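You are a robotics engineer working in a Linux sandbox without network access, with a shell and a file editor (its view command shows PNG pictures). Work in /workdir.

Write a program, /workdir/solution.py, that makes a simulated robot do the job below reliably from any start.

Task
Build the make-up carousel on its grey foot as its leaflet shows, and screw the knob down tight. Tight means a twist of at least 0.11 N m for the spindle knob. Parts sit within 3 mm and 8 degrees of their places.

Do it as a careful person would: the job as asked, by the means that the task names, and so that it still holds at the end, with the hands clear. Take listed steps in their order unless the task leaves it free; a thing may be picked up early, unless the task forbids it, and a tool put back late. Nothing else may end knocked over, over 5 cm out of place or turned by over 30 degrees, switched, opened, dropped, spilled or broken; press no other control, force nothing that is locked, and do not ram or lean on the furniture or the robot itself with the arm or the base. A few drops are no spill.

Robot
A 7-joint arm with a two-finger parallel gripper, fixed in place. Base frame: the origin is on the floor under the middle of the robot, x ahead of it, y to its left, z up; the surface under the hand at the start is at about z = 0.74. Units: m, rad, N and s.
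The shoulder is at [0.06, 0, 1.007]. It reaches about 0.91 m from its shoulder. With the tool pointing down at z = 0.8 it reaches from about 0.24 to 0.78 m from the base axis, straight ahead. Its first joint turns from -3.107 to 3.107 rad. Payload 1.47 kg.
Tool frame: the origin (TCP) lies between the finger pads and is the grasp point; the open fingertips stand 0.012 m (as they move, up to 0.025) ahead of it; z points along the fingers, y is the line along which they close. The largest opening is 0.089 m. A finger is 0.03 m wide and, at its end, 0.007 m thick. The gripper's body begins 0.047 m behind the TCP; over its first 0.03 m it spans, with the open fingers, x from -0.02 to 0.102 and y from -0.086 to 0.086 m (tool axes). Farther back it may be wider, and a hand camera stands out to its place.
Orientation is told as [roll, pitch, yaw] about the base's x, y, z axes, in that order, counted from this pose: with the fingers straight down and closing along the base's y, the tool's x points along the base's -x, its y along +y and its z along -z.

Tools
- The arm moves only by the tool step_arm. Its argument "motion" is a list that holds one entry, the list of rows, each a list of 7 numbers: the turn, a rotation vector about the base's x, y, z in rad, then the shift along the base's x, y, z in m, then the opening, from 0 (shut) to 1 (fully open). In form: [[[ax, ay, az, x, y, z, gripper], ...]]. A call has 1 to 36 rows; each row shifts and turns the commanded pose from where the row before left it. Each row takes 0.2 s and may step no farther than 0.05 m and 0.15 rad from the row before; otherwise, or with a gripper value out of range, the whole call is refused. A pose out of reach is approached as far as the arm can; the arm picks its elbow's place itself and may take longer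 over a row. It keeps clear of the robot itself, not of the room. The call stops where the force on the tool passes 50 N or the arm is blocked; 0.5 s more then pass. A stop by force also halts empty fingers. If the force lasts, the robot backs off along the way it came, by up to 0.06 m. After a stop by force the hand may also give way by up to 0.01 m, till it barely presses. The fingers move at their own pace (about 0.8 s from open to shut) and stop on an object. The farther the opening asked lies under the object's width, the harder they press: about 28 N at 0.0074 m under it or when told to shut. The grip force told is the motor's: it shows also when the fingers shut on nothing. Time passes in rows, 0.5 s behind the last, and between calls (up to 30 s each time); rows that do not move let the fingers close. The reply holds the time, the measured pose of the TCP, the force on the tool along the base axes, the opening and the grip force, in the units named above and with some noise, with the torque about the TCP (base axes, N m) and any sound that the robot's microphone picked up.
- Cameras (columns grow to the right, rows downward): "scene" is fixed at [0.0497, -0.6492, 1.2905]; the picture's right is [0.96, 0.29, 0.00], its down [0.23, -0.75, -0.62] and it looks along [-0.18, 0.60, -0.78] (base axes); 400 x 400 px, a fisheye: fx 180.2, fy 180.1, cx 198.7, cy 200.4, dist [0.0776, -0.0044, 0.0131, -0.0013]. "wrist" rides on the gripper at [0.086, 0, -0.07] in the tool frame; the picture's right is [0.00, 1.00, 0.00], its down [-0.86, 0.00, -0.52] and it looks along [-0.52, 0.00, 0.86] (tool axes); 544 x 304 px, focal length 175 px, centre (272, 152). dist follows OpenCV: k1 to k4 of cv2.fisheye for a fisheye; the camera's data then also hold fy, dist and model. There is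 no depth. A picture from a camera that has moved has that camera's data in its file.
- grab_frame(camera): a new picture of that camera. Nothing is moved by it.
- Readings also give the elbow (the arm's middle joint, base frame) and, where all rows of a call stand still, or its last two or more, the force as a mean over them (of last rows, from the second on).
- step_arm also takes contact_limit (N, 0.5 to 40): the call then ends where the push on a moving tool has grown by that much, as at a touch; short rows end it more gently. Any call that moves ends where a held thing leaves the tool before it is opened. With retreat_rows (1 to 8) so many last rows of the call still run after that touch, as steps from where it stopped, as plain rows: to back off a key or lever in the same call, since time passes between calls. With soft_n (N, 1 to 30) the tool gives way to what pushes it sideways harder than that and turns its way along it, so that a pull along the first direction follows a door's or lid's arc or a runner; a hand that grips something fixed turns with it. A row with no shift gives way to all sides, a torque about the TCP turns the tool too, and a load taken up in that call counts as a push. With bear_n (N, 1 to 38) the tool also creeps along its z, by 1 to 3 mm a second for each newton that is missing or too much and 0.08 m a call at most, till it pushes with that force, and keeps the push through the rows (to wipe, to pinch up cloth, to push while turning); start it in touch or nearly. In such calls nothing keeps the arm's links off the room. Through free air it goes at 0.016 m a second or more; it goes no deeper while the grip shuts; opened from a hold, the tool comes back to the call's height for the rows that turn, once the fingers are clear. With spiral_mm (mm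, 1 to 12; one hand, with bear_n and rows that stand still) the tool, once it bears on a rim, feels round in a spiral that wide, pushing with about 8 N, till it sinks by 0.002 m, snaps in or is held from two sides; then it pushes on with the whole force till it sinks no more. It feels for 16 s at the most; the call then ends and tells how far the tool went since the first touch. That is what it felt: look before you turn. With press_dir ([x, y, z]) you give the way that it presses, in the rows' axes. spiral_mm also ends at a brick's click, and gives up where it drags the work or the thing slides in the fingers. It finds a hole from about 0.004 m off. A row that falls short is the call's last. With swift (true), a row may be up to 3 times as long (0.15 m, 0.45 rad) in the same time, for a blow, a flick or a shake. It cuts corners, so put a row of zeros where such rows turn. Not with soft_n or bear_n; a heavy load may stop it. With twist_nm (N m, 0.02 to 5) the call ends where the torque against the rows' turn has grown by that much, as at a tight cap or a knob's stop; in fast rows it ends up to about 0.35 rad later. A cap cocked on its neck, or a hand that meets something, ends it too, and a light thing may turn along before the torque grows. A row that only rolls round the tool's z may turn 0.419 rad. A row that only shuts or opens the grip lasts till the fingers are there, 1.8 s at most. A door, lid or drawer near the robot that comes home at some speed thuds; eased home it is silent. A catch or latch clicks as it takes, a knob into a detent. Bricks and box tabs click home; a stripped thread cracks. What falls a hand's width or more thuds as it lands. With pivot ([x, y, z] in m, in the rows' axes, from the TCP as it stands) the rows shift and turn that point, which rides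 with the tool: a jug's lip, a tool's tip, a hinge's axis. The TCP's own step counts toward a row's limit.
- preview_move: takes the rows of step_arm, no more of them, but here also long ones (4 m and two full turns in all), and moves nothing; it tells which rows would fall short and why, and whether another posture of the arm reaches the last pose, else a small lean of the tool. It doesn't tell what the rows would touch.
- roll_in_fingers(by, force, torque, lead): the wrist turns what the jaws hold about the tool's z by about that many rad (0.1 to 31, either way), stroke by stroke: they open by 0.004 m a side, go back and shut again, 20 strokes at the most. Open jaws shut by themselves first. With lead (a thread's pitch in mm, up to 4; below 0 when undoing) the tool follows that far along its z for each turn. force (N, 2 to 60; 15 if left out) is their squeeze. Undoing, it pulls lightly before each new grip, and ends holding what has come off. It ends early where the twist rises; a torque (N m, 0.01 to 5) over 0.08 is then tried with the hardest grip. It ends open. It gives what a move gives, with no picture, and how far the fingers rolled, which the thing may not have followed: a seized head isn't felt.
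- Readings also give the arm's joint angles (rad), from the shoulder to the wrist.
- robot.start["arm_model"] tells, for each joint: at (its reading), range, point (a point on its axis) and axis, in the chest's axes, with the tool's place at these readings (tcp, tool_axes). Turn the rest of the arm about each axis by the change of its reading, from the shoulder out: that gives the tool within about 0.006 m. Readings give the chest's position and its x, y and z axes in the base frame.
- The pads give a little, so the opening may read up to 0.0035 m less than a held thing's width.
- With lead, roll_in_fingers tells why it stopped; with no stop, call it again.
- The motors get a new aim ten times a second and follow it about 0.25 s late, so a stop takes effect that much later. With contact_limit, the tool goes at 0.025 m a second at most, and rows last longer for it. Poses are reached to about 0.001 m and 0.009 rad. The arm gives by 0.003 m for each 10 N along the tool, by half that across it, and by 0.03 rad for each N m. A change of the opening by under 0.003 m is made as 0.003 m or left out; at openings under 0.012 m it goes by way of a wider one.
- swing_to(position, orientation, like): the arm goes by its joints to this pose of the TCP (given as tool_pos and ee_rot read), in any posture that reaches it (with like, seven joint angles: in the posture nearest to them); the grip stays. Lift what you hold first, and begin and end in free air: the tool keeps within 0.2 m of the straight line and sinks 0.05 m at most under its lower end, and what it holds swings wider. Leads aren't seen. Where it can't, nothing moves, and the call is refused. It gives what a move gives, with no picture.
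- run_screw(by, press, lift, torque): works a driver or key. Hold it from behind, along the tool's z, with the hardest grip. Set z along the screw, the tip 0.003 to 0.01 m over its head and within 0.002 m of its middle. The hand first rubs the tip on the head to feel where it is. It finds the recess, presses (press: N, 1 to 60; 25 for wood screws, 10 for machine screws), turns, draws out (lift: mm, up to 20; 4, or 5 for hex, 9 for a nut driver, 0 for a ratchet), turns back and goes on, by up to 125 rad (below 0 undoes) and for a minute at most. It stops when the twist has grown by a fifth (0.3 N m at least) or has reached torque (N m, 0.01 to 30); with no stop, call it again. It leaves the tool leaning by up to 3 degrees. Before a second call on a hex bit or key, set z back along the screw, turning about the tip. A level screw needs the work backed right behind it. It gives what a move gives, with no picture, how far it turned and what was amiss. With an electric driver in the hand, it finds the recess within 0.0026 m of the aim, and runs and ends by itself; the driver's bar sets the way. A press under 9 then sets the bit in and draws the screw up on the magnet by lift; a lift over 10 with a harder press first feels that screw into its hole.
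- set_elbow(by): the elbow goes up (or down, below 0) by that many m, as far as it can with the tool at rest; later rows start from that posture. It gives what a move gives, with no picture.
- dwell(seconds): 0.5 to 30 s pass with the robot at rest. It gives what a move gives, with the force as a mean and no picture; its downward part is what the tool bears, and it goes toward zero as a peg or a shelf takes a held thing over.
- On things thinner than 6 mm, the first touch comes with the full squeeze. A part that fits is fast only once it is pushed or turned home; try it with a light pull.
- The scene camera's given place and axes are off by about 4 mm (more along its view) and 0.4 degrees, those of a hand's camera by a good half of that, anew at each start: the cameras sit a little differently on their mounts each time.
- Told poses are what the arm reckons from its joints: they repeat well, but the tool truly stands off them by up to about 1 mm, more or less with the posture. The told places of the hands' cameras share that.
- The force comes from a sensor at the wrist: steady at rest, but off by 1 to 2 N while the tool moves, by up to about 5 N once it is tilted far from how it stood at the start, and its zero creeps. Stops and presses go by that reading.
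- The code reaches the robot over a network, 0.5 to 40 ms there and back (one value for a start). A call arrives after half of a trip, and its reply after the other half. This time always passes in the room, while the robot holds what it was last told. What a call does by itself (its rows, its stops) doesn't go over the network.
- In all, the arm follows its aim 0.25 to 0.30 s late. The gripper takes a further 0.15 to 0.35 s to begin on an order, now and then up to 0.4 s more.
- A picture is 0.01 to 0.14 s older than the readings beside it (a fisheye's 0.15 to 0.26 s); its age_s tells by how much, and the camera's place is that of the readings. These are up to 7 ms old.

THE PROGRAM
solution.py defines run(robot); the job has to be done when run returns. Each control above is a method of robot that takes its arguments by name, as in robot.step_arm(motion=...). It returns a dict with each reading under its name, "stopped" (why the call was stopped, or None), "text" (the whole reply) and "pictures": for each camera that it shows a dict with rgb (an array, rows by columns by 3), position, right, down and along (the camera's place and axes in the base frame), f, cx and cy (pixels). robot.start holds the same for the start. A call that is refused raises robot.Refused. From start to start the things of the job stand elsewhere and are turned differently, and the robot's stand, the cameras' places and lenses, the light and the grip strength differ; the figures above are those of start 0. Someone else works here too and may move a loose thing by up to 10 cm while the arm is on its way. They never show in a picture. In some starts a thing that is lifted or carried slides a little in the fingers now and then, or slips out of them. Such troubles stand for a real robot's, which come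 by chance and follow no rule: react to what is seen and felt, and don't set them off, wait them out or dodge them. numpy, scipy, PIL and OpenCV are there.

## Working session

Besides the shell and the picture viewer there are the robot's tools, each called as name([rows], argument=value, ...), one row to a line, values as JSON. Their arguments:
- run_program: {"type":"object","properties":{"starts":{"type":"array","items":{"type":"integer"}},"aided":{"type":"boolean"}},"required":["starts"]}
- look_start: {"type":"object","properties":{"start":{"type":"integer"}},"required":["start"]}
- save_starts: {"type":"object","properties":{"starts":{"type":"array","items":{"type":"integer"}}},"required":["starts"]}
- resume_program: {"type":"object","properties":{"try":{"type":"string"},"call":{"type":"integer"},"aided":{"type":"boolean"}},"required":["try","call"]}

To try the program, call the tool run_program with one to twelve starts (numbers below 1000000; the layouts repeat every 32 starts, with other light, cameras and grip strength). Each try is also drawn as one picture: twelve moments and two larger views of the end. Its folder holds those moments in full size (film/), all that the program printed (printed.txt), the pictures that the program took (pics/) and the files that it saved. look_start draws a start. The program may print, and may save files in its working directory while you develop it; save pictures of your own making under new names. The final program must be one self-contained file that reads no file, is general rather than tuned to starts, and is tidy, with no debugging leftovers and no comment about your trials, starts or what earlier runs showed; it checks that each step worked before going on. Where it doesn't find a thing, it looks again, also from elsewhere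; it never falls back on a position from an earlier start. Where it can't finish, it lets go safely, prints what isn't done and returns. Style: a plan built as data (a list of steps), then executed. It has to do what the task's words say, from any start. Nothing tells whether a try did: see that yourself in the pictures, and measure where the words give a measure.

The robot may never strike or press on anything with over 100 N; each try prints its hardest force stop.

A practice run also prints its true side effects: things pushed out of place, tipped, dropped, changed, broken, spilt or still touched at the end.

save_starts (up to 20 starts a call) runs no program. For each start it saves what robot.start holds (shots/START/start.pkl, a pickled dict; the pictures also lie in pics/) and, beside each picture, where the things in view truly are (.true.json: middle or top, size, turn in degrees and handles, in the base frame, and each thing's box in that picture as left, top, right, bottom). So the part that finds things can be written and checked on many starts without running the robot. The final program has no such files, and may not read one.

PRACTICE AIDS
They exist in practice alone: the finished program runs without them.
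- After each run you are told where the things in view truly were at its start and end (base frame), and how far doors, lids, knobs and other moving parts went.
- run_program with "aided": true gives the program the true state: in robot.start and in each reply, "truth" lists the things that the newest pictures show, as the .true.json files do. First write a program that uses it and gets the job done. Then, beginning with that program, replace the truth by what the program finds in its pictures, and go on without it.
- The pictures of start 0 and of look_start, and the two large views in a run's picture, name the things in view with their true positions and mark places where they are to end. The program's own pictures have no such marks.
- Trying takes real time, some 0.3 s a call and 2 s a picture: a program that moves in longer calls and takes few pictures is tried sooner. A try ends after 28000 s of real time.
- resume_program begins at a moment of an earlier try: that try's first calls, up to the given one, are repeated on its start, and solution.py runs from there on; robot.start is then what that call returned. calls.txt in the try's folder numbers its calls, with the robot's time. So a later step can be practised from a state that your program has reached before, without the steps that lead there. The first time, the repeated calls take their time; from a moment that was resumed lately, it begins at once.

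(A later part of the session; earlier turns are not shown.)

```bash
cd /workdir && cat src/e1_scene.py src/e2_locate.py src/f1_grasp.py
```

```text
# ---------------------------------------------------------------- finding things on the table

RACK_FLOOR, RACK_TOP, RIM = 5.0, 16.0, 8.0


class Grid:
    """Square cells over a piece of the table."""

    def __init__(self, middle, half, cell):
        self.cell, self.count = cell, 2 * int(half / cell) + 1
        self.corner = np.array(middle[:2], float) - cell * (self.count // 2)
        self.places = self.corner + cell * np.stack(np.meshgrid(*[np.arange(self.count)] * 2), -1)

    def cells(self, points):
        column, row = np.moveaxis(np.clip(np.round((points[..., :2] - self.corner) / self.cell).astype(int), 0, self.count - 1), -1, 0)
        return row, column

    def distances(self, point):
        return np.linalg.norm(self.places - point[:2], axis=-1)

    def distances_from(self, thing):
        """How far each cell is from what the thing covers, seen from above."""
        outline = cv2.convexHull(np.int32(self.cells(thing.pose(thing.shape.corners))[::-1]).T.copy())
        return self.cell * cv2.distanceTransform(cv2.fillConvexPoly(np.ones((self.count,) * 2, np.uint8), outline, 0), cv2.DIST_L2, 5)

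    def best(self, score):
        return self.places.reshape(-1, 2)[score.argmax()]

    def lay(self, view, image, height):
        """The image as it lies on the level plane that high over the table."""
        plane = np.c_[[self.cell, 0, 0], [0, self.cell, 0], np.r_[self.corner, TABLE + height] - view.pose.p]
        local = view.pose.R.T @ plane
        lens = np.array([[view.focal, 0, view.centre[0]], [0, view.focal, view.centre[1]], [0, 0, 1]])
        laid = cv2.warpPerspective(image.astype(np.float32), lens @ local, (self.count,) * 2, flags=cv2.INTER_LINEAR | cv2.WARP_INVERSE_MAP)
        steps = np.arange(self.count)
        return laid * (local[2, 0] * steps + local[2, 1] * steps[:, None] + local[2, 2] > 1)

    def agreed(self, views, test, height):
        """How much the views agree on a colour that passes the test at that height; near and steep views count most."""
        total = weight = 0.0
        for view in views:
            drop = max(view.pose.p[2] - TABLE - height, 1.0)
            share = self.lay(view, view.clear, height) * drop / np.hypot(self.distances(view.pose.p), drop) ** 3 * 400 ** 2
            total, weight = total + share * self.lay(view, view.image(test), height), weight + share
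        return (total / (weight + 0.15)).astype(np.float32)

    def mean_over(self, values, region):
        """The mean of values over a region about each cell; the region is a test of x and y."""
        x, y = np.meshgrid(*[self.cell * np.arange(-int(110 / self.cell), int(110 / self.cell) + 1)] * 2)
        kernel = region(x, y).astype(np.float32)
        rim = min(np.flatnonzero(kernel.any(0) | kernel.any(1))[0], len(kernel) - 1 - np.flatnonzero(kernel.any(0) | kernel.any(1))[-1])
        kernel = kernel[rim:len(kernel) - rim, rim:len(kernel) - rim]
        return cv2.filter2D(values, -1, kernel / kernel.sum())


def band(inner, outer, sector=None):
    def region(x, y):
        inside = (np.hypot(x, y) >= inner) & (np.hypot(x, y) <= outer)
        return inside if sector is None else inside & (np.abs(wrap(np.arctan2(y, x) - sector * np.pi / 4)) < 0.5)
    return region


def strip(yaw, x0, x1, y0, y1):
    def region(x, y):
        along, across = x * np.cos(yaw) + y * np.sin(yaw), y * np.cos(yaw) - x * np.sin(yaw)
        return (along >= x0) & (along <= x1) & (across >= y0) & (across <= y1)
    return region


# For each round part: its material, the height of its face, the ring that shows the material and the ring that does not.
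FACES = {
    FOOT: (Colour.grey, 12, (0, 64), (76, 88)), DISH: (Colour.green, 12, (0, 80), (92, 102)), DECK: (Colour.green, 10, (0, 66), (76, 84)),
    CUP: (Colour.pink, 45, (0, 18), (25, 32)), COLUMN: (Colour.white, 86, (7, 18), (24, 31)), COLLAR: (Colour.black, 10, (6, 13), (18, 25)),
    KNOB: (Colour.brass, 25, (0, 12), (20, 27)), BALL: (Colour.steel, 11, (0, 5.5), (11, 17))}


def likeness(grid, views, shape, table, lift=0.0):
    """For each cell, how much the views look as if the shape stood there (lift above the table), and with which yaw."""
    if shape is DIVIDER:
        white, rack = grid.agreed(views, Colour.white, 65), grid.agreed(views, Colour.brown, RACK_TOP)
        yaws = np.arange(32) * np.pi / 16
        scores = [grid.mean_over(white, strip(yaw, -34, 8, -2.5, 2.5))
                  - np.maximum(grid.mean_over(white, strip(yaw, -34, 8, 8, 16)), grid.mean_over(white, strip(yaw, -34, 8, -16, -8)))
                  - 0.3 * grid.mean_over(white, strip(yaw, -54, -40, -3, 3)) for yaw in yaws]
        scores = [score * step(grid.mean_over(rack, strip(yaw, -40, 40, -18, 18)), 0.0, 0.25) for score, yaw in zip(scores, yaws)]
        return np.max(scores, 0), yaws[np.argmax(scores, 0)]
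    material, height, inner, outer = FACES[shape]
    face, wood = grid.agreed(views, material, height + lift) * table, grid.agreed(views, Colour.wood, 0) * table
    round_it = np.sort([grid.mean_over(face, band(*outer, sector)) for sector in range(8)], 0)
    score = grid.mean_over(face, band(*inner)) - (round_it[-2:] if shape is BALL else round_it[-5:]).mean(0)
    about = band(shape.radius + 6, shape.radius + 36)
    in_the_open = step(grid.mean_over(wood, about) / (grid.mean_over(table, about) + 0.01), 0.1, 0.35)
    return score * in_the_open * grid.mean_over(table, band(0, 9)) ** 2, np.zeros(score.shape)


def table_top(grid, views):
    """The cells of the table: the rectangle about the largest stretch of wood, less its rim."""
    patches, count = ndimage.label(ndimage.binary_opening(grid.agreed(views, Colour.wood, 0) > 0.5, np.ones((3, 3))))
    table = np.zeros(patches.shape, np.uint8)
    if count:
        largest = patches == 1 + np.bincount(patches.ravel())[1:].argmax()
        outline = cv2.boxPoints(cv2.minAreaRect(np.argwhere(largest)[:, ::-1].astype(np.float32)))
        cv2.fillConvexPoly(table, np.round(outline).astype(np.int32), 1)
    return cv2.erode(table, disc(round(RIM / grid.cell))).astype(np.float32)


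def obstacle_heights(grid, views):
    """For each cell, the lowest height at which the views see past it, to the table or to a low wooden block."""
    heights = np.full((grid.count,) * 2, 300.0, np.float32)
    for level in (280, 250, 220, 200, 180, 160, 140, 120, 100, 85, 70, 55, 45, 35, 25, RACK_TOP):
        past = [(np.maximum(view.image(Colour.wood), view.image(Colour.brown)) > 0.5) * view.clear for view in views]
        heights[sum(grid.lay(view, image, level) for view, image in zip(views, past)) > 1.5] = level
    heights[(grid.agreed(views, Colour.wood, 0) > 0.5) & (grid.agreed(views, Colour.brown, RACK_TOP) < 0.3)] = 0
    return heights


# ---------------------------------------------------------------- finding a part that may lie in any way

PLATES = (FOOT, DISH, DECK)
ANY_WAY = (4, 4, 4, 0.15, 0.15, 0.15)
ORIENTATIONS = Rotation.create_group("I").as_matrix() @ turn([0.2, 0.13, 0.0])
FLIPS = [np.diag(signs) for signs in ((1, 1, 1), (1, -1, -1), (-1, -1, 1), (-1, 1, -1))]


def evidence(view, shape, known):
    """For each pixel: 1 where it shows the shape's material and no known thing explains that, -1 where the shape cannot be."""
    material = cv2.dilate(view.image(Colour.glint), disc(4)) if shape is BALL else view.image(MAY_BE[shape.material])
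    gain = 2 * material - 1
    for thing in known:
        covered = view.covered_by(thing)
        if covered.any():
            stands_out = thing.shape in PLATES and material[covered].mean() < 0.4
            gain[covered] = np.clip(gain[covered], -0.3, float(stands_out))
    return gain * view.clear


def likely_spots(grid, views, gains, shape, allowed):
    """The points over the grid at which the views agree best on something unexplained, the likeliest first."""
    heights = np.arange(3, 170, 5)
    patch = band(0, min(0.7 * shape.radius, 25))
    scores = np.array([grid.mean_over(sum(grid.lay(view, gain, height) for view, gain in zip(views, gains)), patch) for height in heights])
    score = scores.max(0) * allowed
    while score.max() > 0.3:
        place = grid.best(score)
        yield np.r_[place, TABLE + heights[scores.argmax(0).flat[score.argmax()]]]
        score[grid.distances(place) < shape.radius + 20] = 0


def overlap(views, gains, points):
    """The evidence within the outline of the points, summed over the views."""
    total = 0.0
    for view, gain in zip(views, gains):
        outline = cv2.convexHull(np.int32(8 * np.clip(view.project(points)[0], 0, np.subtract(gain.shape[::-1], 1))))
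        left, top, width, height = cv2.boundingRect(outline // 8)
        mask = cv2.fillConvexPoly(np.zeros((height, width), np.float32), outline - [8 * left, 8 * top], 1.0, shift=3)
        total += float(np.vdot(mask, gain[top:top + height, left:left + width]))
    return total


def outline_poses(views, gains, shape, spot):
    """Poses near the spot in which the shape's outline covers the evidence best."""
    centre = Pose(-shape.height / 2 * UP)
    corners, arm = centre(shape.corners), np.hypot(shape.radius, shape.height / 2)

    def merit(pose):
        points = pose(corners)
        return overlap(views, gains, points) - 30 * max(0.0, TABLE - 1 - points[:, 2].min())

    def climb(best, size):
        for _ in range(5):
            before = best
            for nudge in size * np.vstack([np.eye(6), -np.eye(6)]):
                pose = Pose(best[1].p + nudge[:3], turn(1.5 * nudge[3:] / arm) @ best[1].R)
                best = max(best, (merit(pose), pose), key=lambda option: option[0])
            if best is before:
                break
        return best

    options = [(merit(Pose(spot, R)), Pose(spot, R)) for R in (ORIENTATIONS if shape is not BALL else [np.eye(3)])]
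    for count, size in ((40, 0.16), (16, 0.08), (8, 0.04), (6, 0.02)):
        options = sorted([climb(option, size * arm) for option in sorted(options, key=lambda option: -option[0])[:count]], key=lambda option: -option[0])
    return [pose @ Pose(R=flip) @ centre for _, pose in options[:3] for flip in FLIPS[:4 if shape is DIVIDER else 1 if shape is BALL else 2]]


def locate(views, gains, shape, spot, others):
    """The part near the spot as the views show it, and the share of its edges that they confirm."""
    def refined(thing):
        (move,), (support,) = fit(views, [[thing]], ANY_WAY, others, (5, 4) + REACHES, Pose(thing.middle))
        return support, thing.carried_by(move)

    support, thing = max((refined(Thing(shape, pose)) for pose in outline_poses(views, gains, shape, spot)), key=lambda option: option[0])
    if shape.order == 4:
        turns = [yaw * thing.pose.R[:, 2] for yaw in np.arange(15) * np.pi / 30]
        support, thing = refined(thing.carried_by(search(views, [thing], 1, turns, others)))
    return thing, support


# ---------------------------------------------------------------- choosing poses for the hand

class Grip(NamedTuple):
    width: float  # of what lies between the pads
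    play: float  # how much wider the jaws stand on the way in
    squeeze: float  # how much narrower they are told to shut
    level: float  # the height of the gripped spot on the part
    depth: float  # how far the fingertips reach below that spot
    rim: float = 0.0  # the radius of the wall, for parts that are taken by their wall


GRIPS = {
    BALL: Grip(16, 14, 9, 8, 6), DISH: Grip(3, 15, 3, 16, 9, 83.5), COLUMN: Grip(39, 18, 9, 73, 15),
    DIVIDER: Grip(4, 14, 4, 48, 12), DECK: Grip(3, 14, 3, 12, 5, 67.9), COLLAR: Grip(27.5, 16, 9, 6, 4.2),
    KNOB: Grip(29.6, 16, 9, 18, 8), CUP: Grip(38, 16, 9, 36, 11)}
EDGEWISE = Grip(71.5, 13, 9, 28, 8)  # for a divider that lies flat
HEADINGS = np.arange(24) * np.pi / 12
PITCHES = np.radians([0, -12, 12, -24, 24, -36, 36, -46, 46, -56])
MARGINS, CRAMPED = (2, 4, 8, 12, 18), (np.inf, 8.0, 3.0, 1.0, 0.3, 0.0)
CARRY_HEIGHT, CLEARANCE, MOST_ROLL, MOST_LEAN = 175.0, 28.0, 0.6, 1.05


def grip_of(held):
    """The grip for a part that is given in the tool's axes."""
    return EDGEWISE if held.shape is DIVIDER and abs(held.pose.R[1, 0]) > 0.7 else GRIPS[held.shape]


def uphill(across):
    """The steepest direction in the plane of pads that close along across."""
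    return unit(UP - across[2] * across + 1e-9)


def pinches(thing):
    """The ways to pinch a thing: the grip, the spot between the pads and the line along which they close."""
    grip, pose = GRIPS[thing.shape], thing.pose
    if thing.shape is DIVIDER:
        for side in (1, -1):
            yield grip, thing.middle + (grip.level - DIVIDER.height / 2) * uphill(pose.R[:, 1]), side * pose.R[:, 1]
            if abs(pose.R[2, 1]) > 0.4:
                yield EDGEWISE, pose(EDGEWISE.level * UP), side * pose.R[:, 0]
    elif pose.tilt < 1 or not grip.rim:
        level_line = bearing(pose.R[2]) + np.pi / 2 if pose.tilt > 0.01 else 0.0
        for across in np.array([pose.R @ toward(level_line + heading) for heading in HEADINGS]):
            for side in (-1, 1) if grip.rim else (0,):
                yield grip, pose(grip.level * UP) + side * grip.rim * across, across


def grasps(thing, pitch):
    """The tool poses that take the thing with the fingers swung by pitch."""
    sine, lowest = abs(np.sin(pitch)), max(TABLE, thing.heights[0])
    for grip, spot, across in pinches(thing):
        if abs(across[2]) < MOST_ROLL:
            depth = min(grip.depth, spot[2] - lowest - 0.7)
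            inset = min(15.0, max(depth, 0.0) / max(2 * sine, 1e-6))
            pad = [np.sign(pitch) * (15 - inset), 0, fingertip(grip.width) - (depth - inset * sine) / np.cos(pitch)]
            R = np.c_[np.cross(uphill(across), across), across, -uphill(across)] @ turn([0, -pitch, 0])
            yield Pose(spot - R @ pad, R)


@lru_cache
def hand_points(*openings):
    blocks = {block for opening in openings for block in hand_blocks(opening)}
    return np.vstack([block_points(block, 5.0 if block[1][4] > -150 else 10.0) for block in blocks])


def forearm_points(pose):
    wrist = wrist_place(pose)
    along = unit(SHOULDER - wrist)
    across = unit(np.cross(along, UP))
    distance, angle = [values.reshape(-1, 1) for values in np.meshgrid(np.arange(-50, 250, 10.0), np.linspace(-1.5, 1.5, 17))]
    return wrist + distance * along + 62 * (np.sin(angle) * across - np.cos(angle) * UP)


class Room:
    """How high all that stands on the table is, as it is and widened by each of the margins."""

    def __init__(self, grid, ground, things, bad_poses):
        self.grid, self.bad_poses, heights = grid, bad_poses, ground.copy()
        for thing in things:
            points = thing.points
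            np.maximum.at(heights, grid.cells(points), points[:, 2] + 1 - TABLE)
        self.widened = [cv2.dilate(heights, disc(round(margin / grid.cell))) for margin in MARGINS]

    def gap(self, points):
        """By how many of the margins the points stay clear."""
        cells, above = self.grid.cells(points), points[:, 2] - TABLE
        return sum(bool((heights[cells] < above).all()) for heights in self.widened)

    def is_roomy(self, pose):
        """Whether the open hand can stand there, well clear of everything."""
        return spare_reach(pose) > 5 and self.gap(np.vstack([pose(hand_points(FULL_OPENING)), forearm_points(pose)])) == len(MARGINS)

    def lifted(self, way, points, floor):
        """The way, raised till the points (in the tool's axes) pass well over everything and no lower than floor; it never dips."""
        needs = []
        for pose in way:
            moved = np.vstack([pose(points), forearm_points(pose)])
            needs.append(pose.p[2] + (np.maximum(self.widened[-1][self.grid.cells(moved)] + CLEARANCE, floor) + TABLE - moved[:, 2]).max())
        needs = ndimage.maximum_filter1d(needs, 3)
        needs[0], needs[-1] = max(needs[0], way[0].p[2]), max(needs[-1], way[-1].p[2])
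        heights = np.minimum(np.maximum.accumulate(needs), np.maximum.accumulate(needs[::-1])[::-1])
        return [pose.at_height(z) for pose, z in zip(way, heights)]

    def cost(self, pose, hand, top):
        """How awkward it is for the hand to come straight down to the pose from the height top."""
        spare, angle = min(spare_reach(pose), spare_reach(pose.at_height(top))), abs(twist(pose) - np.pi)
        if spare < 0 or angle > 2.95 or -pose.R[2, 2] < np.cos(MOST_LEAN):
            return np.inf
        cramped = CRAMPED[self.gap(np.vstack([pose(hand), forearm_points(pose)]))]
        failed = sum(np.linalg.norm(bad.p - pose.p) < 40 and np.trace(bad.R.T @ pose.R) > 2.7 for bad in self.bad_poses)
        return cramped + 2 * failed + 8 * abs(pose.R[2, 1]) + 0.15 * angle + 3 * max(0.0, angle - 2.6) + 0.1 * max(0.0, 15 - spare)
```

```bash
cd /workdir && cat src/f2_scene.py src/z_debug.py
```

```text
# ---------------------------------------------------------------- what is known of the table

KIT = {DISH: 1, DECK: 1, CUP: 4, COLUMN: 1, DIVIDER: 4, COLLAR: 1, KNOB: 1, BALL: 6}
LIKELY = {FOOT: 0.6, DISH: 0.62, DECK: 0.35, CUP: 0.45, COLUMN: 0.42, DIVIDER: 0.3, COLLAR: 0.3, KNOB: 0.3, BALL: 0.25}


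def round_the_axis(count, radius, z, first=0.0):
    return [Pose(R=spin(first + k * 2 * np.pi / count)) @ Pose([radius, 0, z]) for k in range(count)]


BALL_SEATS = round_the_axis(6, SEAT_CIRCLE, 12)


def yaw_turns(yaws):
    return [yaw * UP for yaw in yaws]


def nearest(views, point, count):
    shown = [view for view in views if view.shows(view.project(point[None])[0]).all()] or views
    return sorted(shown, key=lambda view: apart(view.pose.p, point))[:count]


def glint_at(view, ball):
    """How clearly the view shows the glint of a steel ball there."""
    pixels, depth = view.project(ball.middle[None])
    offsets = 4 * view.focal / depth[0] * (np.argwhere(disc(4)) / 4 - 1)
    return float(view.pick(view.image(Colour.glint), pixels + offsets).max())


class Scene:
    def __init__(self):
        self.carousel = None  # the pose of the foot; once the column is on, it turns with the column
        self.built = [Thing(FOOT, Pose())]  # in the carousel's axes
        self.loose = []
        self.lost = None  # a part that has gone astray, as it was last known
        self.mistakes, self.bad_poses = [], []  # things that were not there, and tool poses that did not work
        self.grid = self.table = self.ground = None

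    def has(self, shape):
        return sum(thing.shape is shape for thing in self.built)

    def in_seat(self, step):
        return next((thing for thing in self.built if thing.shape is step.shape and apart(thing.pose.p, step.seat.p) < 5), None)

    def turn_carousel_to(self, yaw):
        """Turns the carousel's axes, while all that is built stays where it is."""
        change = Pose(R=spin(yaw - self.carousel.yaw))
        self.carousel, self.built = self.carousel @ change, [thing.carried_by(change.inverse()) for thing in self.built]

    def placed(self):
        """The parts of the carousel that may show."""
        return [thing.carried_by(self.carousel) for thing in self.built if thing.shape is not BALL or not self.has(DISH)]

    def things(self):
        return self.loose + self.placed()

    def missing(self, shape):
        return KIT[shape] - sum(thing.shape is shape for thing in self.loose + self.built)

    def neighbours(self, thing):
        """What may hide edges of a thing or show beside them."""
        return [other for other in self.things() if other is not thing and apart(other.pose.p, thing.pose.p) < 130]

    def room(self, but=None, more=()):
        return Room(self.grid, self.ground, [thing for thing in self.things() if thing is not but] + list(more), self.bad_poses)

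    def on_table(self, grid):
        return self.table[self.grid.cells(grid.places)]

    def hidden(self, thing, view):
        """Whether much of the thing is out of view or behind other things."""
        points = thing.points[::1 + len(thing.shape.cloud) // 100]
        offsets = points - view.pose.p
        met = [depths(view.pose.p, unit(offsets), other) < np.linalg.norm(offsets, axis=1) for other in self.neighbours(thing)]
        if met and np.any(met, 0).mean() > (0.25 if thing.shape is BALL else 0.6):
            return True
        return view.shows(view.project(points)[0]).mean() < (0.7 if thing.shape is BALL else 0.25)

    def gone(self, thing, view):
        """Whether the view shows the bare table where the thing should be."""
        wood, material = view.share(thing, Colour.wood), view.share(thing, MAY_BE[thing.shape.material])
        if wood is None:
            return False
        return min(wood, 1.05 - material) > 0.27 if thing.shape in (*PLATES, CUP) else wood - 4 * material > 0.5

    def moved(self, views):
        """The things that one of the views misses."""
        return [thing for thing in self.loose + self.placed()[:1] if any(self.gone(thing, view) for view in views)]

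    def update(self, views):
        """Takes the table, the carousel, the loose parts and all else that is in the way from views of the whole table."""
        self.grid = self.grid or Grid(self.carousel.p, 720, 2.0)
        coarse = Grid(self.grid.corner + 720, 720, 4.0)
        cells = coarse.cells(self.grid.places)
        self.table = table_top(coarse, views)[cells]
        heights = obstacle_heights(coarse, views)[cells] * self.table
        self.loose = [thing for thing in self.loose if not any(self.gone(thing, view) for view in views)]
        self.find_carousel(views)
        self.find_parts(views, cv2.erode(heights, disc(6)) < 200)
        for thing in self.things():
            spread = self.grid.distances_from(thing) < (22 if thing.shape is DIVIDER else 10)
            before = RACK_TOP * (thing.shape is DIVIDER) if self.ground is None else np.minimum(self.ground[spread], RACK_TOP)
            heights[spread] = np.minimum(heights[spread], before)
        self.ground = cv2.morphologyEx(cv2.morphologyEx(heights, cv2.MORPH_CLOSE, disc(4)), cv2.MORPH_OPEN, disc(2))

    def find_carousel(self, views, others=()):
        """Looks for the carousel about its last place, by the colour of its uppermost plate and then by its edges."""
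        plate, before = [thing for thing in self.built if thing.shape in PLATES][-1], self.carousel
        grid, views = Grid(before.p, 250, 2.5), nearest(views, before.p, 4)
        score = likeness(grid, views, plate.shape, self.on_table(grid), plate.pose.p[2])[0] * (grid.distances(before.p) < 125)
        found = []
        for start, span, yaws in ((before, 5, 0.06 * np.arange(-2, 3)), (standing(grid.best(score), before.yaw), 12, 0.07 * np.arange(-8, 9))):
            self.carousel = start
            found.append((self.fit_carousel(views, span, yaws, others), self.carousel))
        self.carousel = max(found, key=lambda option: option[0])[1]

    def fit_carousel(self, views, span, yaws, others=()):
        """Brings the carousel's pose up to date; tells what share of its edges the views confirm."""
        self.carousel = search(views, self.placed(), span, yaw_turns(yaws), others) @ self.carousel
        (move,), (support,) = fit(views, [self.placed()], (2, 2, 1e-3, 1e-5, 1e-5, 0.05), others, REACHES[2:])
        self.carousel = move @ self.carousel
        return support

    def find_parts(self, views, allowed):
        grid = Grid(self.carousel.p, 720, 2.5)
        allowed = allowed[self.grid.cells(grid.places)] * (grid.distances(SHOULDER) < 930)
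        for shape in filter(self.missing, KIT):
            score, yaws = likeness(grid, views, shape, self.on_table(grid))
            new = []
            for _ in range(self.missing(shape)):
                free = self.unclaimed(grid, score * allowed, shape)
                if free.max() > LIKELY[shape]:
                    new.append(Thing(shape, standing(grid.best(free), yaws.flat[free.argmax()], TABLE + RACK_FLOOR * (shape is DIVIDER))))
                    self.loose.append(new[-1])
            way = sum(thing.pose.R[:, 0] for thing in new)
            for thing in new if shape is not BALL else ():
                span, yaws_to_try = 9, np.arange(15) * np.pi / 30 if shape.order == 4 else (0, -0.1, 0.1)[:1 + 2 * shape.order]
                if shape is DIVIDER and thing.pose.R[:, 0] @ way < 0:  # all stand the same way round in their rack
                    thing.pose, span = thing.pose @ Pose(R=spin(np.pi)), 28
                thing.pose = self.fitted(thing, nearest(views, thing.pose.p, 4), span, yaws_to_try)[0]

    def unclaimed(self, grid, score, shape):
        """The score without the places that other things take up, and lowered where it has misled before."""
        score = score.copy()
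        for thing in self.things():
            if DIVIDER in (shape, thing.shape):
                score[grid.distances_from(thing) < (20 if shape is DIVIDER else shape.radius + 6)] = 0
            else:
                score[grid.distances(thing.middle) < shape.radius + thing.shape.radius - 4] = 0
        for thing in self.mistakes:
            score[grid.distances(thing.pose.p) < 12] *= 0.6 if thing.shape is shape else 1
        return score

    def fitted(self, thing, views, span, yaws=(0,)):
        """The thing's pose within span of where it was, and how well the views confirm it."""
        if thing.shape is BALL and thing.pose.p[2] == TABLE:
            grid = Grid(thing.pose.p, 60, 1.0)
            score = likeness(grid, views, BALL, self.on_table(grid))[0] * (grid.distances(thing.pose.p) < span + 3)
            return standing(grid.best(score), thing.pose.yaw), 0.7 * score.max()
        others = self.neighbours(thing)
        thing = thing.carried_by(search(views, [thing], span, yaw_turns(yaws), others))
        (move,), (support,) = fit(views, [[thing]], others=others, reaches=REACHES[2:])
        return move @ thing.pose, support

    def evidence(self, views, shape):
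        """What the views show of a stray part; only pixels with the open table behind them count."""
        open_table, gains = self.table * (self.ground < 120), []
        for view in views:
            rays = view.rays(np.indices(view.clear.shape)[::-1].reshape(2, -1).T)
            behind = view.pose.p + rays * (TABLE - view.pose.p[2]) / np.minimum(rays[:, 2:], -0.05)
            gains.append(evidence(view, shape, self.things()) * open_table[self.grid.cells(behind)].reshape(view.clear.shape))
        return gains

    def stray_spots(self, shape, views, near, reach):
        grid = Grid(near, reach, 4.0)
        allowed = self.on_table(grid) * (grid.distances(near) < reach)
        return likely_spots(grid, views, self.evidence(views, shape), shape, allowed)

    def find_stray(self, shape, views, spot):
        """The part that the close views show near the spot, if any, and the share of its edges that they confirm."""
        gains = self.evidence(views, shape)
        others = [thing for thing in self.things() if apart(thing.middle, spot) < 130 + shape.radius]
        thing, support = locate(views, gains, shape, spot, others)
        if shape is BALL or (shape is COLLAR and thing.pose.tilt > np.pi / 2):
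            thing.pose = Pose(thing.middle, np.eye(3) if shape is BALL else thing.pose.R @ FLIPS[1]) @ Pose(-shape.height / 2 * UP)
        if thing.pose.tilt < 0.05:
            thing.pose = standing(thing.middle, thing.pose.yaw, thing.pose.p[2])
        if thing.heights[0] < TABLE + 2:
            thing.pose = thing.pose.at_height(TABLE) if thing.pose.tilt == 0 else thing.pose.raised(TABLE - thing.heights[0])
        return thing, support

    def count_seated_balls(self):
        """A stray ball may have rolled into a seat by itself."""
        for ball in [thing for thing in self.loose if thing.shape is BALL]:
            for seat in BALL_SEATS:
                if not self.has(DISH) and np.linalg.norm(self.carousel(seat.p) - ball.pose.p) < 5:
                    self.loose.remove(ball)
                    self.built.append(Thing(BALL, seat))

    def seated(self, part, views):
        """Whether the views show a built part in its seat."""
        *others, part = [thing.carried_by(self.carousel) for thing in sorted(self.built, key=lambda thing: thing is part)]
        if part.shape is BALL:
            glints = [glint_at(view, part) for view in views if not self.hidden(part, view)]
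            return bool(glints) and np.mean(glints) > 0.5
        options = []
        for lift in (0, 5, 10, 15)[:2 * len(views) - 1]:
            start = Thing(part.shape, part.pose.raised(lift))
            (move,), (support,) = fit(views, [[start]], (2, 2, 3, 0.05, 0.05, 0.1), others)
            options.append((support, start.carried_by(move)))
        support, seen = max(options, key=lambda option: option[0])
        return support > 0.3 and np.linalg.norm(seen.middle - part.middle) < 2.5 and seen.pose.tilt < 0.07

    def free_places(self, shape, near):
        """Places on the open table, well within reach and away from the carousel, the roomiest first."""
        grid, free = self.grid, (self.ground < 5) * self.table
        for thing in self.things():
            free[grid.distances(thing.middle) < max(thing.shape.radius, np.ptp(thing.points[:, :2], axis=0).max() / 2)] = 0
        space = cv2.distanceTransform(np.uint8(free), cv2.DIST_L2, 3) * grid.cell - shape.radius
        merit = (np.minimum(space, 70) - 0.03 * grid.distances(near) - 0.5 * np.maximum(0, np.abs(grid.distances(SHOULDER) - 470) - 150)
                 - np.maximum(0, 190 + shape.radius - grid.distances(self.carousel.p)) - 1e3 * (space < 10))
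        for _ in range(8):
            place = grid.best(merit)
            merit[grid.distances(place) < 40] = -np.inf
            yield place


# ---- development only
import pickle, time, traceback, sys
np.set_printoptions(suppress=True, precision=2, linewidth=200)
SHOTS = []
STOP_ON_LOSS = True
NAMES = {shape.name: shape for shape in KIT}
def _fmt(x):
    if isinstance(x, Thing): return f"{x.shape.name} {_fmt(x.pose)}"
    if isinstance(x, Pose): return f"{x.p.round(2)} r{turn_vector(x.R).round(3).tolist()}"
    if isinstance(x, View) or (isinstance(x, list) and x and isinstance(x[0], View)): return ""
    if isinstance(x, (float, np.floating)): return f"{x:.2f}"
    return str(x)
def _truth(b, shape, near):
    T = [t for t in (getattr(b, 'truth', None) or []) if t['name'].split()[-1] == shape.name]
    if not T: return ""
    c = near(shape.height / 2 * UP)
    t = min(T, key=lambda t: np.linalg.norm(1000 * np.array(t['centre']) - c))
    return f" | err {(c - 1000 * np.array(t['centre'])).round(1)} mytilt {np.degrees(near.tilt):.0f} yaw {np.degrees(wrap(near.yaw - np.radians(t['yaw']), 2 * np.pi / shape.order)) if shape.order else 0:.0f} tilt {t['tilt']}"
def _note(b, *what):
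    extra, s = "", b.scene
    if what[0] in ("sight", "stray", "set down"): extra = _truth(b, what[1].shape, what[1].pose)
    if what[0] in ("gripped", "hold"): extra = _truth(b, what[1].shape, b.arm.pose @ what[1].pose)
    if what[0] == "carousel": extra = _truth(b, COLUMN if s.has(COLUMN) else FOOT, what[1] @ Pose(32 * UP * s.has(COLUMN)))
    if what[0] == "seated": extra = _truth(b, s.built[-1].shape, s.carousel @ s.built[-1].pose)
    if what[0] == "surveyed":
        extra = f"missing { {k.name: s.missing(k) for k in KIT if s.missing(k)} } moved {[t.shape.name for t in s.moved(what[1])]} carousel {_fmt(s.carousel)}"
        MAPS.append((len(SHOTS), s.ground.astype(np.uint16), s.table.astype(bool), s.grid.corner))
    if what[0] == "LOST": b.lost = what[1].shape.name
    if what[0] == "TROUBLE": extra = " || " + str([l for l in b.arm.reply["text"].splitlines() if "reach" in l or "stop" in l])[:200]
    LOG.write(f"[{b.arm.reply['clock']:.0f} #{len(SHOTS) - 1} c{CALLS[0]}] " + " ".join(map(_fmt, what)) + extra + "\n"); LOG.flush()
Builder.note = _note
_seated = Scene.seated
def _s(s, part, views):
    r = _seated(s, part, views)
    if not r or len(views) > 1: B.note("UNSEATED" if not r else "SEATED", part.shape.name, len(views), _truth(B, part.shape, s.carousel @ part.pose))
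    return r
Scene.seated = _s
MAPS = []
def _picture(b):
    r = b.robot.grab_frame(camera="wrist"); b.truth = r.get("truth")
    f = sys._getframe(1); tag = []
    while f and f.f_code.co_name != "carry_out": tag.append(f.f_code.co_name); f = f.f_back
    SHOTS.append(dict(pic=r["pictures"]["wrist"], truth=b.truth, tag=tag[:4], call=CALLS[0], reply={k: v for k, v in {**b.arm.reply, **r}.items() if k not in ("truth", "pictures", "text")}, state=_state(b)))
    return {**b.arm.reply, "pictures": r["pictures"]}
def _state(b):
    P = lambda p: (p.p.copy(), p.R.copy()); s = b.scene
    if not hasattr(b, "camera"): return None
    return dict(carousel=s.carousel and P(s.carousel), built=[(t.shape.name, P(t.pose)) for t in s.built], loose=[(t.shape.name, P(t.pose)) for t in s.loose],
                held=b.held and (b.held.shape.name, P(b.held.pose)), seat=P(b.camera.seat), wood=b.camera.wood, jaws=b.arm.jaws)
Builder.picture = _picture
_init = Builder.__init__
def _new(b, robot):
    global B
    B = b; _init(b, robot)
Builder.__init__ = _new
CALLS = [0]
class _Counting:
    def __init__(self, robot): self.robot = robot
    def __getattr__(self, name):
        value = getattr(self.robot, name)
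        if name in ("start", "Refused"): return value
        def call(**kw):
            try: r = value(**kw)
            except self.robot.Refused as e: LOG.write(f"   refused {name} {np.round(kw['position'], 2) if name == 'swing_to' else ''} {str(e)[-60:]}\n"); raise
            CALLS[0] += 1
            if r.get("sound") or "sound" in r.get("text", ""): LOG.write(f"   SOUND c{CALLS[0]} {[l for l in r['text'].splitlines() if 'sound' in l]}\n")
            return r
        return call
_run = run
def run(robot):
    global LOG
    LOG = open("log.txt", "w"); t0 = time.process_time()
    try: _run(_Counting(robot))
    except BaseException: print(traceback.format_exc()[-40:]); LOG.write(traceback.format_exc())
    LOG.write(f"cpu {time.process_time() - t0:.0f}\n")
    pickle.dump(dict(shots=SHOTS, maps=MAPS), open("shots.pkl", "wb"))
```

```bash
cd /workdir && sed -n 1,300p src/g_build.py
```

```text
# ---------------------------------------------------------------- the builder

SURVEY_HEIGHT = 1070.0
THREAD_PITCH = 1.25
CARRY_STRIDE = 22.0
ATTEMPTS = 8
CONFIRMED = 0.14  # the least share of a thing's edges that a picture must show


def same_shape_turns(shape):
    return HEADINGS[::24 // shape.order] if shape.order else HEADINGS


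class Builder:
    def __init__(self, robot):
        self.robot, self.arm, self.scene = robot, Arm(robot), Scene()
        self.held = None  # in the tool's axes
        self.surveys = 0
        self.camera = Camera(self.picture())

    def note(self, *what):
        pass

    # -------- looking

    def picture(self):
        return {**self.arm.reply, "pictures": self.robot.grab_frame(camera="wrist")["pictures"]}

    def look(self):
        return View(self.picture(), self.camera)

    def in_hand(self):
        return [self.held.carried_by(self.arm.pose)] if self.held else []

    def overview(self, radius, side):
        arm = self.arm
        if arm.aim.p[2] < SURVEY_HEIGHT - 20:
            arm.follow(line(arm.aim, arm.aim.at_height(SURVEY_HEIGHT)))
        for farther in (0, 50, 100):
            lean = np.interp(radius + farther, (380, 580), (0.15, 0.4))
            if arm.swing(polar(radius + farther, side, SURVEY_HEIGHT, hand_axes(side + np.pi, -lean))):
                break
        arm.rest()
        picture = self.picture()
        self.camera.learn_wood(picture["pictures"]["wrist"]["rgb"])
        return picture

    def find_foot(self, step):
        """Looks to one side after the other till the foot shows."""
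        first, pictures, grid = azimuth(self.arm.pose.p), [], Grid(SHOULDER, 900, 4.0)
        for radius in (380, 520):
            for side in first + np.radians([0, 30, 60, -30, -60, 90, 120, -90]):
                pictures.append(self.overview(radius, np.clip(side, -2.6, 2.6)))
                score, _ = likeness(grid, [View(picture, self.camera) for picture in pictures], FOOT, np.ones((grid.count,) * 2, np.float32))
                if score.max() > LIKELY[FOOT]:
                    self.scene.carousel = standing(grid.best(score))
                    return
        raise Trouble("the foot is not to be seen")

    def survey(self):
        """Looks over the table, each time from other places, for the parts and for what is in the way."""
        self.arm.jaws = FULL_OPENING
        middle, wider = azimuth(self.scene.carousel.p) + np.radians((0, 11, -11)[self.surveys % 3]), 1 + 0.15 * (self.surveys % 4 > 1)
        places = [(380, side) for side in (50, 20, -10, -40, -70)] + [(580, side) for side in (-60, -42, -24, -6, 12, 30)]
        pictures = [self.overview(radius, middle + wider * np.radians(side)) for radius, side in places]
        views = [View(picture, self.camera) for picture in pictures]
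        if not self.surveys:
            fit(views, [], reaches=(7, 6, 5, 4, 3, 2, 1.5), camera_slack=(3, 3, 3, 1e-6, 1e-6, 1e-6))
        self.surveys += 1
        self.scene.update(views)
        self.note("surveyed", views)
        return views

    def take_stock(self, step):
        """Finds all parts, then learns from the foot, the dish and the deck how the camera sits on its mount."""
        scene, views = self.scene, self.survey()
        if scene.moved(views) or any(map(scene.missing, KIT)):
            views = self.survey()
        close = []
        for angle in (np.pi, np.pi / 3, 5 * np.pi / 3):
            self.travel(Pose(scene.carousel.p + 190 * UP, hand_axes(azimuth(scene.carousel.p) + angle)))
            close.append(self.look())
            self.check_scene(close[-1])
        if scene.fit_carousel(close, 10, np.arange(12) * np.pi / 36) < CONFIRMED:
            raise Trouble("the foot does not show clearly")
        large = [[Thing(thing.shape, scene.fitted(thing, views, 6)[0])] for thing in scene.loose if thing.shape in (DISH, DECK)]
        (move, *_), support = fit(views + close, [scene.placed()] + large, (3, 3, 0.5, 1e-5, 1e-5, 0.05), reaches=(3, 3, 2.5, 2.5, *REACHES[2:]),
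                                  camera_slack=(2.5, 2.5, 2.5, 0.005, 0.005, 0.005))
        scene.carousel = (move @ scene.carousel).at_height(TABLE)
        self.note("carousel", scene.carousel, support[0])

    def look_round(self, point, distance, first=np.pi / 3):
        """Views of the point from three sides, each from about that far or as near as there is room."""
        room, side, views = self.scene.room(), azimuth(point), []
        self.arm.jaws = FULL_OPENING
        for angle in sorted(first + np.arange(3) * 2 * np.pi / 3, reverse=bool(self.arm.twist > np.pi)):
            axes = [turn(lean * toward(side - np.pi / 2)) @ hand_axes(side + angle) for lean in (0, 0.2, -0.2, 0.4, -0.4, 0.6, 0.8)]
            poses = [Pose(point - (distance + back) * R[:, 2], R) for back in (0, 40, 80, 120) for R in axes]
            for pose in islice((pose for pose in poses if room.is_roomy(pose)), 2):
                try:
                    self.travel(pose)
                except Trouble:
                    continue
                views.append(self.look())
                break
        if len(views) < 2:
            raise Trouble("the camera cannot get there")
        return views

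    def seek(self, shape, views, near, reach):
        """Has a close look wherever the views show something like a missing part."""
        for spot in islice(self.scene.stray_spots(shape, views, near, reach), 3):
            thing, support = self.scene.find_stray(shape, self.look_round(spot, 70 + shape.radius, 0.7), spot)
            self.note("stray", thing, support, spot)
            if support > 0.3:
                return self.scene.loose.append(thing)

    def seek_lost(self):
        lost = self.scene.lost
        if lost and self.scene.missing(lost.shape):
            over_carousel = apart(lost.middle, self.scene.carousel.p) < 100
            place = np.r_[lost.middle[:2], TABLE + 20 + 50 * over_carousel]
            self.seek(lost.shape, self.look_round(place, 170), place, 170)

    def give_up_on(self, thing, why):
        self.scene.loose.remove(thing)
        self.scene.lost = thing
        raise Trouble(f"the {thing.shape.name} {why}")

    def check_scene(self, view):
        for thing in self.scene.moved([view]):
            raise Trouble(f"the {thing.shape.name} is not where it was")

    def sight(self, thing, views, span):
        """Measures anew where a loose thing is."""
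        scene = self.scene
        if scene.hidden(thing, views[-1]):
            return
        pose, support = scene.fitted(thing, views if thing.shape is DIVIDER else views[-1:], span, (0, -0.1, 0.1) if thing.shape.order and span > 4 else (0,))
        self.note("sight", Thing(thing.shape, pose), support)
        if support < CONFIRMED or scene.gone(Thing(thing.shape, pose), views[-1]):
            scene.mistakes.append(thing)
            self.give_up_on(thing, "is not where it was")
        thing.pose = pose
        self.check_scene(views[-1])

    def measure_carousel(self, view):
        scene, before = self.scene, self.scene.carousel
        support = scene.fit_carousel([view], 3, 0.06 * np.arange(-2, 3), self.in_hand())
        self.note("carousel", scene.carousel, support)
        if support < CONFIRMED or scene.gone(scene.placed()[0], view):
            scene.carousel = before
            raise Trouble("the carousel is not where it was")

    # -------- moving

    def carried_points(self):
        hand = hand_points(self.arm.jaws)
        return np.vstack([hand, self.held.pose(self.held.shape.cloud[::3])]) if self.held else hand

    def travel(self, goal):
        """Up, over and down to the goal; a part is carried gently and no higher than the way asks for."""
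        arm, room, points = self.arm, self.scene.room(), self.carried_points()
        for pull in (None, 0, 100):
            corners = [arm.aim, goal]
            if pull is not None:
                radius = max(260.0, min(apart(pose.p, SHOULDER) for pose in corners) - pull)
                corners[1:1] = [polar(radius, azimuth(pose.p), pose.p[2], pose.R) for pose in corners]
            way = [arm.aim] + arc(arm.aim, corners[1], arm.twist)
            for here, there in zip(corners[1:], corners[2:]):
                way += arc(here, there, twist(here))
            way = room.lifted(way, points, 0.0 if self.held else CARRY_HEIGHT)
            if all(spare_reach(pose) > -6 for pose in way[1:-1]):
                arm.go_straight(way[0])
                arm.straighten()
                arm.go([pose for here, there in zip(way, way[1:]) for pose in line(here, there, CARRY_STRIDE if self.held else ROW_SHIFT)])
                arm.straighten()
                return arm.go_straight(goal)
        raise Trouble("there is no clear way")

    # -------- taking a part

    def seat_cost(self, room, held, seats):
        """The cheapest of the seats (poses of the part) for this hold: its cost and its number."""
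        width, back = grip_of(held).width, held.pose.inverse()
        hand = hand_points(width, width + 8)
        costs = [room.cost(seat @ back, hand, TABLE + CARRY_HEIGHT + (seat @ back).p[2] - seat.p[2]) for seat in seats]
        return min(zip(costs, range(len(seats))))

    def best_grasp(self, things, seats=None, pitches=PITCHES, more=()):
        """The cheapest (cost, thing, tool pose) that takes one of the things and, with seats, also puts it there."""
        best, whole_room = (np.inf, None, None), self.scene.room()
        for thing in things:
            room = self.scene.room(thing, more)
            for pitch in pitches:
                tilted, known, options = 4 * abs(pitch) * (thing.pose.tilt < 0.3) + 0.5 * (pitch != 0), {}, []
                if tilted >= best[0]:
                    break
                for tool in grasps(thing, pitch):
                    held = thing.carried_by(tool.inverse())
                    grip = grip_of(held)
                    options.append((tilted + room.cost(tool, hand_points(grip.width, grip.width + grip.play), tool.p[2] + CARRY_HEIGHT), tool, held))
                for cost, tool, held in sorted(options, key=lambda option: option[0]):
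                    if cost >= best[0]:
                        break
                    if seats:
                        key = tuple(np.round(np.r_[held.pose.p, held.pose.R[:, 2], held.pose.R[0] * thing.shape.order], 1))
                        if key not in known:
                            known[key] = self.seat_cost(whole_room, held, seats)[0] + 2 * np.arccos(min(1, -held.pose.R[2, 2])) * (thing.pose.tilt >= 0.3)
                        cost += known[key]
                    if cost < best[0]:
                        best = (cost, thing, tool)
        return best

    def take(self, thing, tool):
        """Looks at the thing from high and from low, then grips it with the tool at about that pose and lifts it."""
        arm, scene, shape = self.arm, self.scene, thing.shape
        if tool is None:
            self.give_up_on(thing, "is out of the hand's reach")
        hold, grip = thing.pose.inverse() @ tool, grip_of(thing.carried_by(tool.inverse()))
        arm.jaws = grip.width + grip.play
        scene.bad_poses.append(tool)
        aside = 60 * tool.R[:, 1] * np.sign(tool.R[:, 1] @ (scene.carousel.p - tool.p)) * (grip is GRIPS[DIVIDER])
        self.travel(self.clear_above(tool.raised(130).shifted(aside)))
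        views = [self.look()]
        self.sight(thing, views, 6 if shape is DIVIDER else 10)
        up = uphill(tool.R[:, 1])
        back = up * (thing.heights[1] + 14 - tool(hand_points(grip.width))[:, 2].min()) / up[2]
        above = (thing.pose @ hold).shifted(back)
        arm.go(line(arm.aim, above.at_height(arm.aim.p[2])) + line(above.at_height(arm.aim.p[2]), above))
        views.append(self.look())
        self.sight(thing, views, 4)
        tool = thing.pose @ hold
        arm.go_straight(tool.shifted(back))
        if not arm.feel(tool, 5.0, 3.0) and arm.pose.p[2] > tool.p[2] + 2.5:
            self.give_up_on(thing, "is in the way of the fingers")
        arm.set_jaws(grip.width - grip.squeeze)
        scene.loose.remove(thing)
        self.held = thing.carried_by(arm.pose.inverse())
        self.held.pose.p[1] -= 0 if grip.rim else self.held.pose(grip.level * UP)[1]
        self.check_opening()
        if shape is not BALL:
            self.measure_hold(self.look(), scene.neighbours(thing))
        arm.go_straight(arm.aim.raised(20), 7.0)
        self.check_opening()
        scene.bad_poses.pop()

    def clear_above(self, pose):
        room = self.scene.room()
        return next((pose.raised(by) for by in range(0, 100, 20) if room.gap(pose.raised(by)(self.carried_points())) > 3), pose.raised(100))

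    def measure_hold(self, view, others):
        """Finds where the closing fingers have pushed the part, which still stands where it stood."""
        gripped = self.held.carried_by(view.tool)
        slack = (0.3, 0.5, 1e-3, 1e-5, 1e-5, 0.01) if gripped.shape is DIVIDER else (2, 2, 1e-3, 1e-5, 1e-5, 0.05)
        if gripped.shape is not DIVIDER:
            gripped = gripped.carried_by(search([view], [gripped], 3, others=others))
        (move,), (support,) = fit([view], [[gripped]], slack, others, REACHES[2:], Pose(gripped.pose.p, spin(heading_and_lean(view.tool.R)[0])))
        self.held = gripped.carried_by(view.tool.inverse() @ move)
        self.note("gripped", self.held, support)

    def holds(self):
        return self.arm.opening > 1.2 and -3.0 < self.arm.opening - grip_of(self.held).width < 3.5

    def check_opening(self):
        if not self.holds():
            raise Trouble(f"the {self.held.shape.name} is not in the fingers")

    def check_hold(self, view):
        """Follows the part where it has slid down in the fingers."""
        self.check_opening()
        if self.held.shape not in (BALL, DIVIDER):
            held, lifts = self.held.carried_by(view.tool), np.arange(-18, 4.1, 0.5)
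            merits = height_merits(view, held, self.scene.placed(), lifts)
            lift = lifts[merits.argmax()]
            if abs(lift) > 2 and merits.max() > 1.1 * merits[np.abs(lifts) < 1.6].max():
                self.held = held.carried_by(view.tool.inverse() @ Pose(lift * UP))
            self.note("hold", self.held, lift, merits.max(), merits[np.abs(lifts) < 1.6].max())

    def let_go(self):
        self.arm.set_jaws(grip_of(self.held).width + 9)
        self.held = None
        self.arm.go_straight(self.arm.aim.raised(30), 10.0)

    # -------- making room

    def places_to_stand(self, shape, near):
        return [[standing(place, yaw) for yaw in HEADINGS] for place in self.scene.free_places(shape, near)]

    def set_down(self):
        """Stands the held part on a free spot of the table; one that is held head down is laid on its side."""
        arm, scene, held = self.arm, self.scene, self.held
        room, choices = scene.room(), self.places_to_stand(held.shape, arm.pose.p)
        if -held.pose.R[2, 2] < np.cos(MOST_LEAN):
            tipped = held.carried_by(Pose(R=hand_axes(0.0, np.copysign(0.8, held.pose.R[0, 2]))))
            lying = tipped.pose.shifted(-np.r_[tipped.middle[:2], tipped.heights[0]])
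            choices = [[seat @ lying for seat in seats] for seats in choices]
        options = [(self.seat_cost(room, held, seats), rank, seats) for rank, seats in enumerate(choices)]
```

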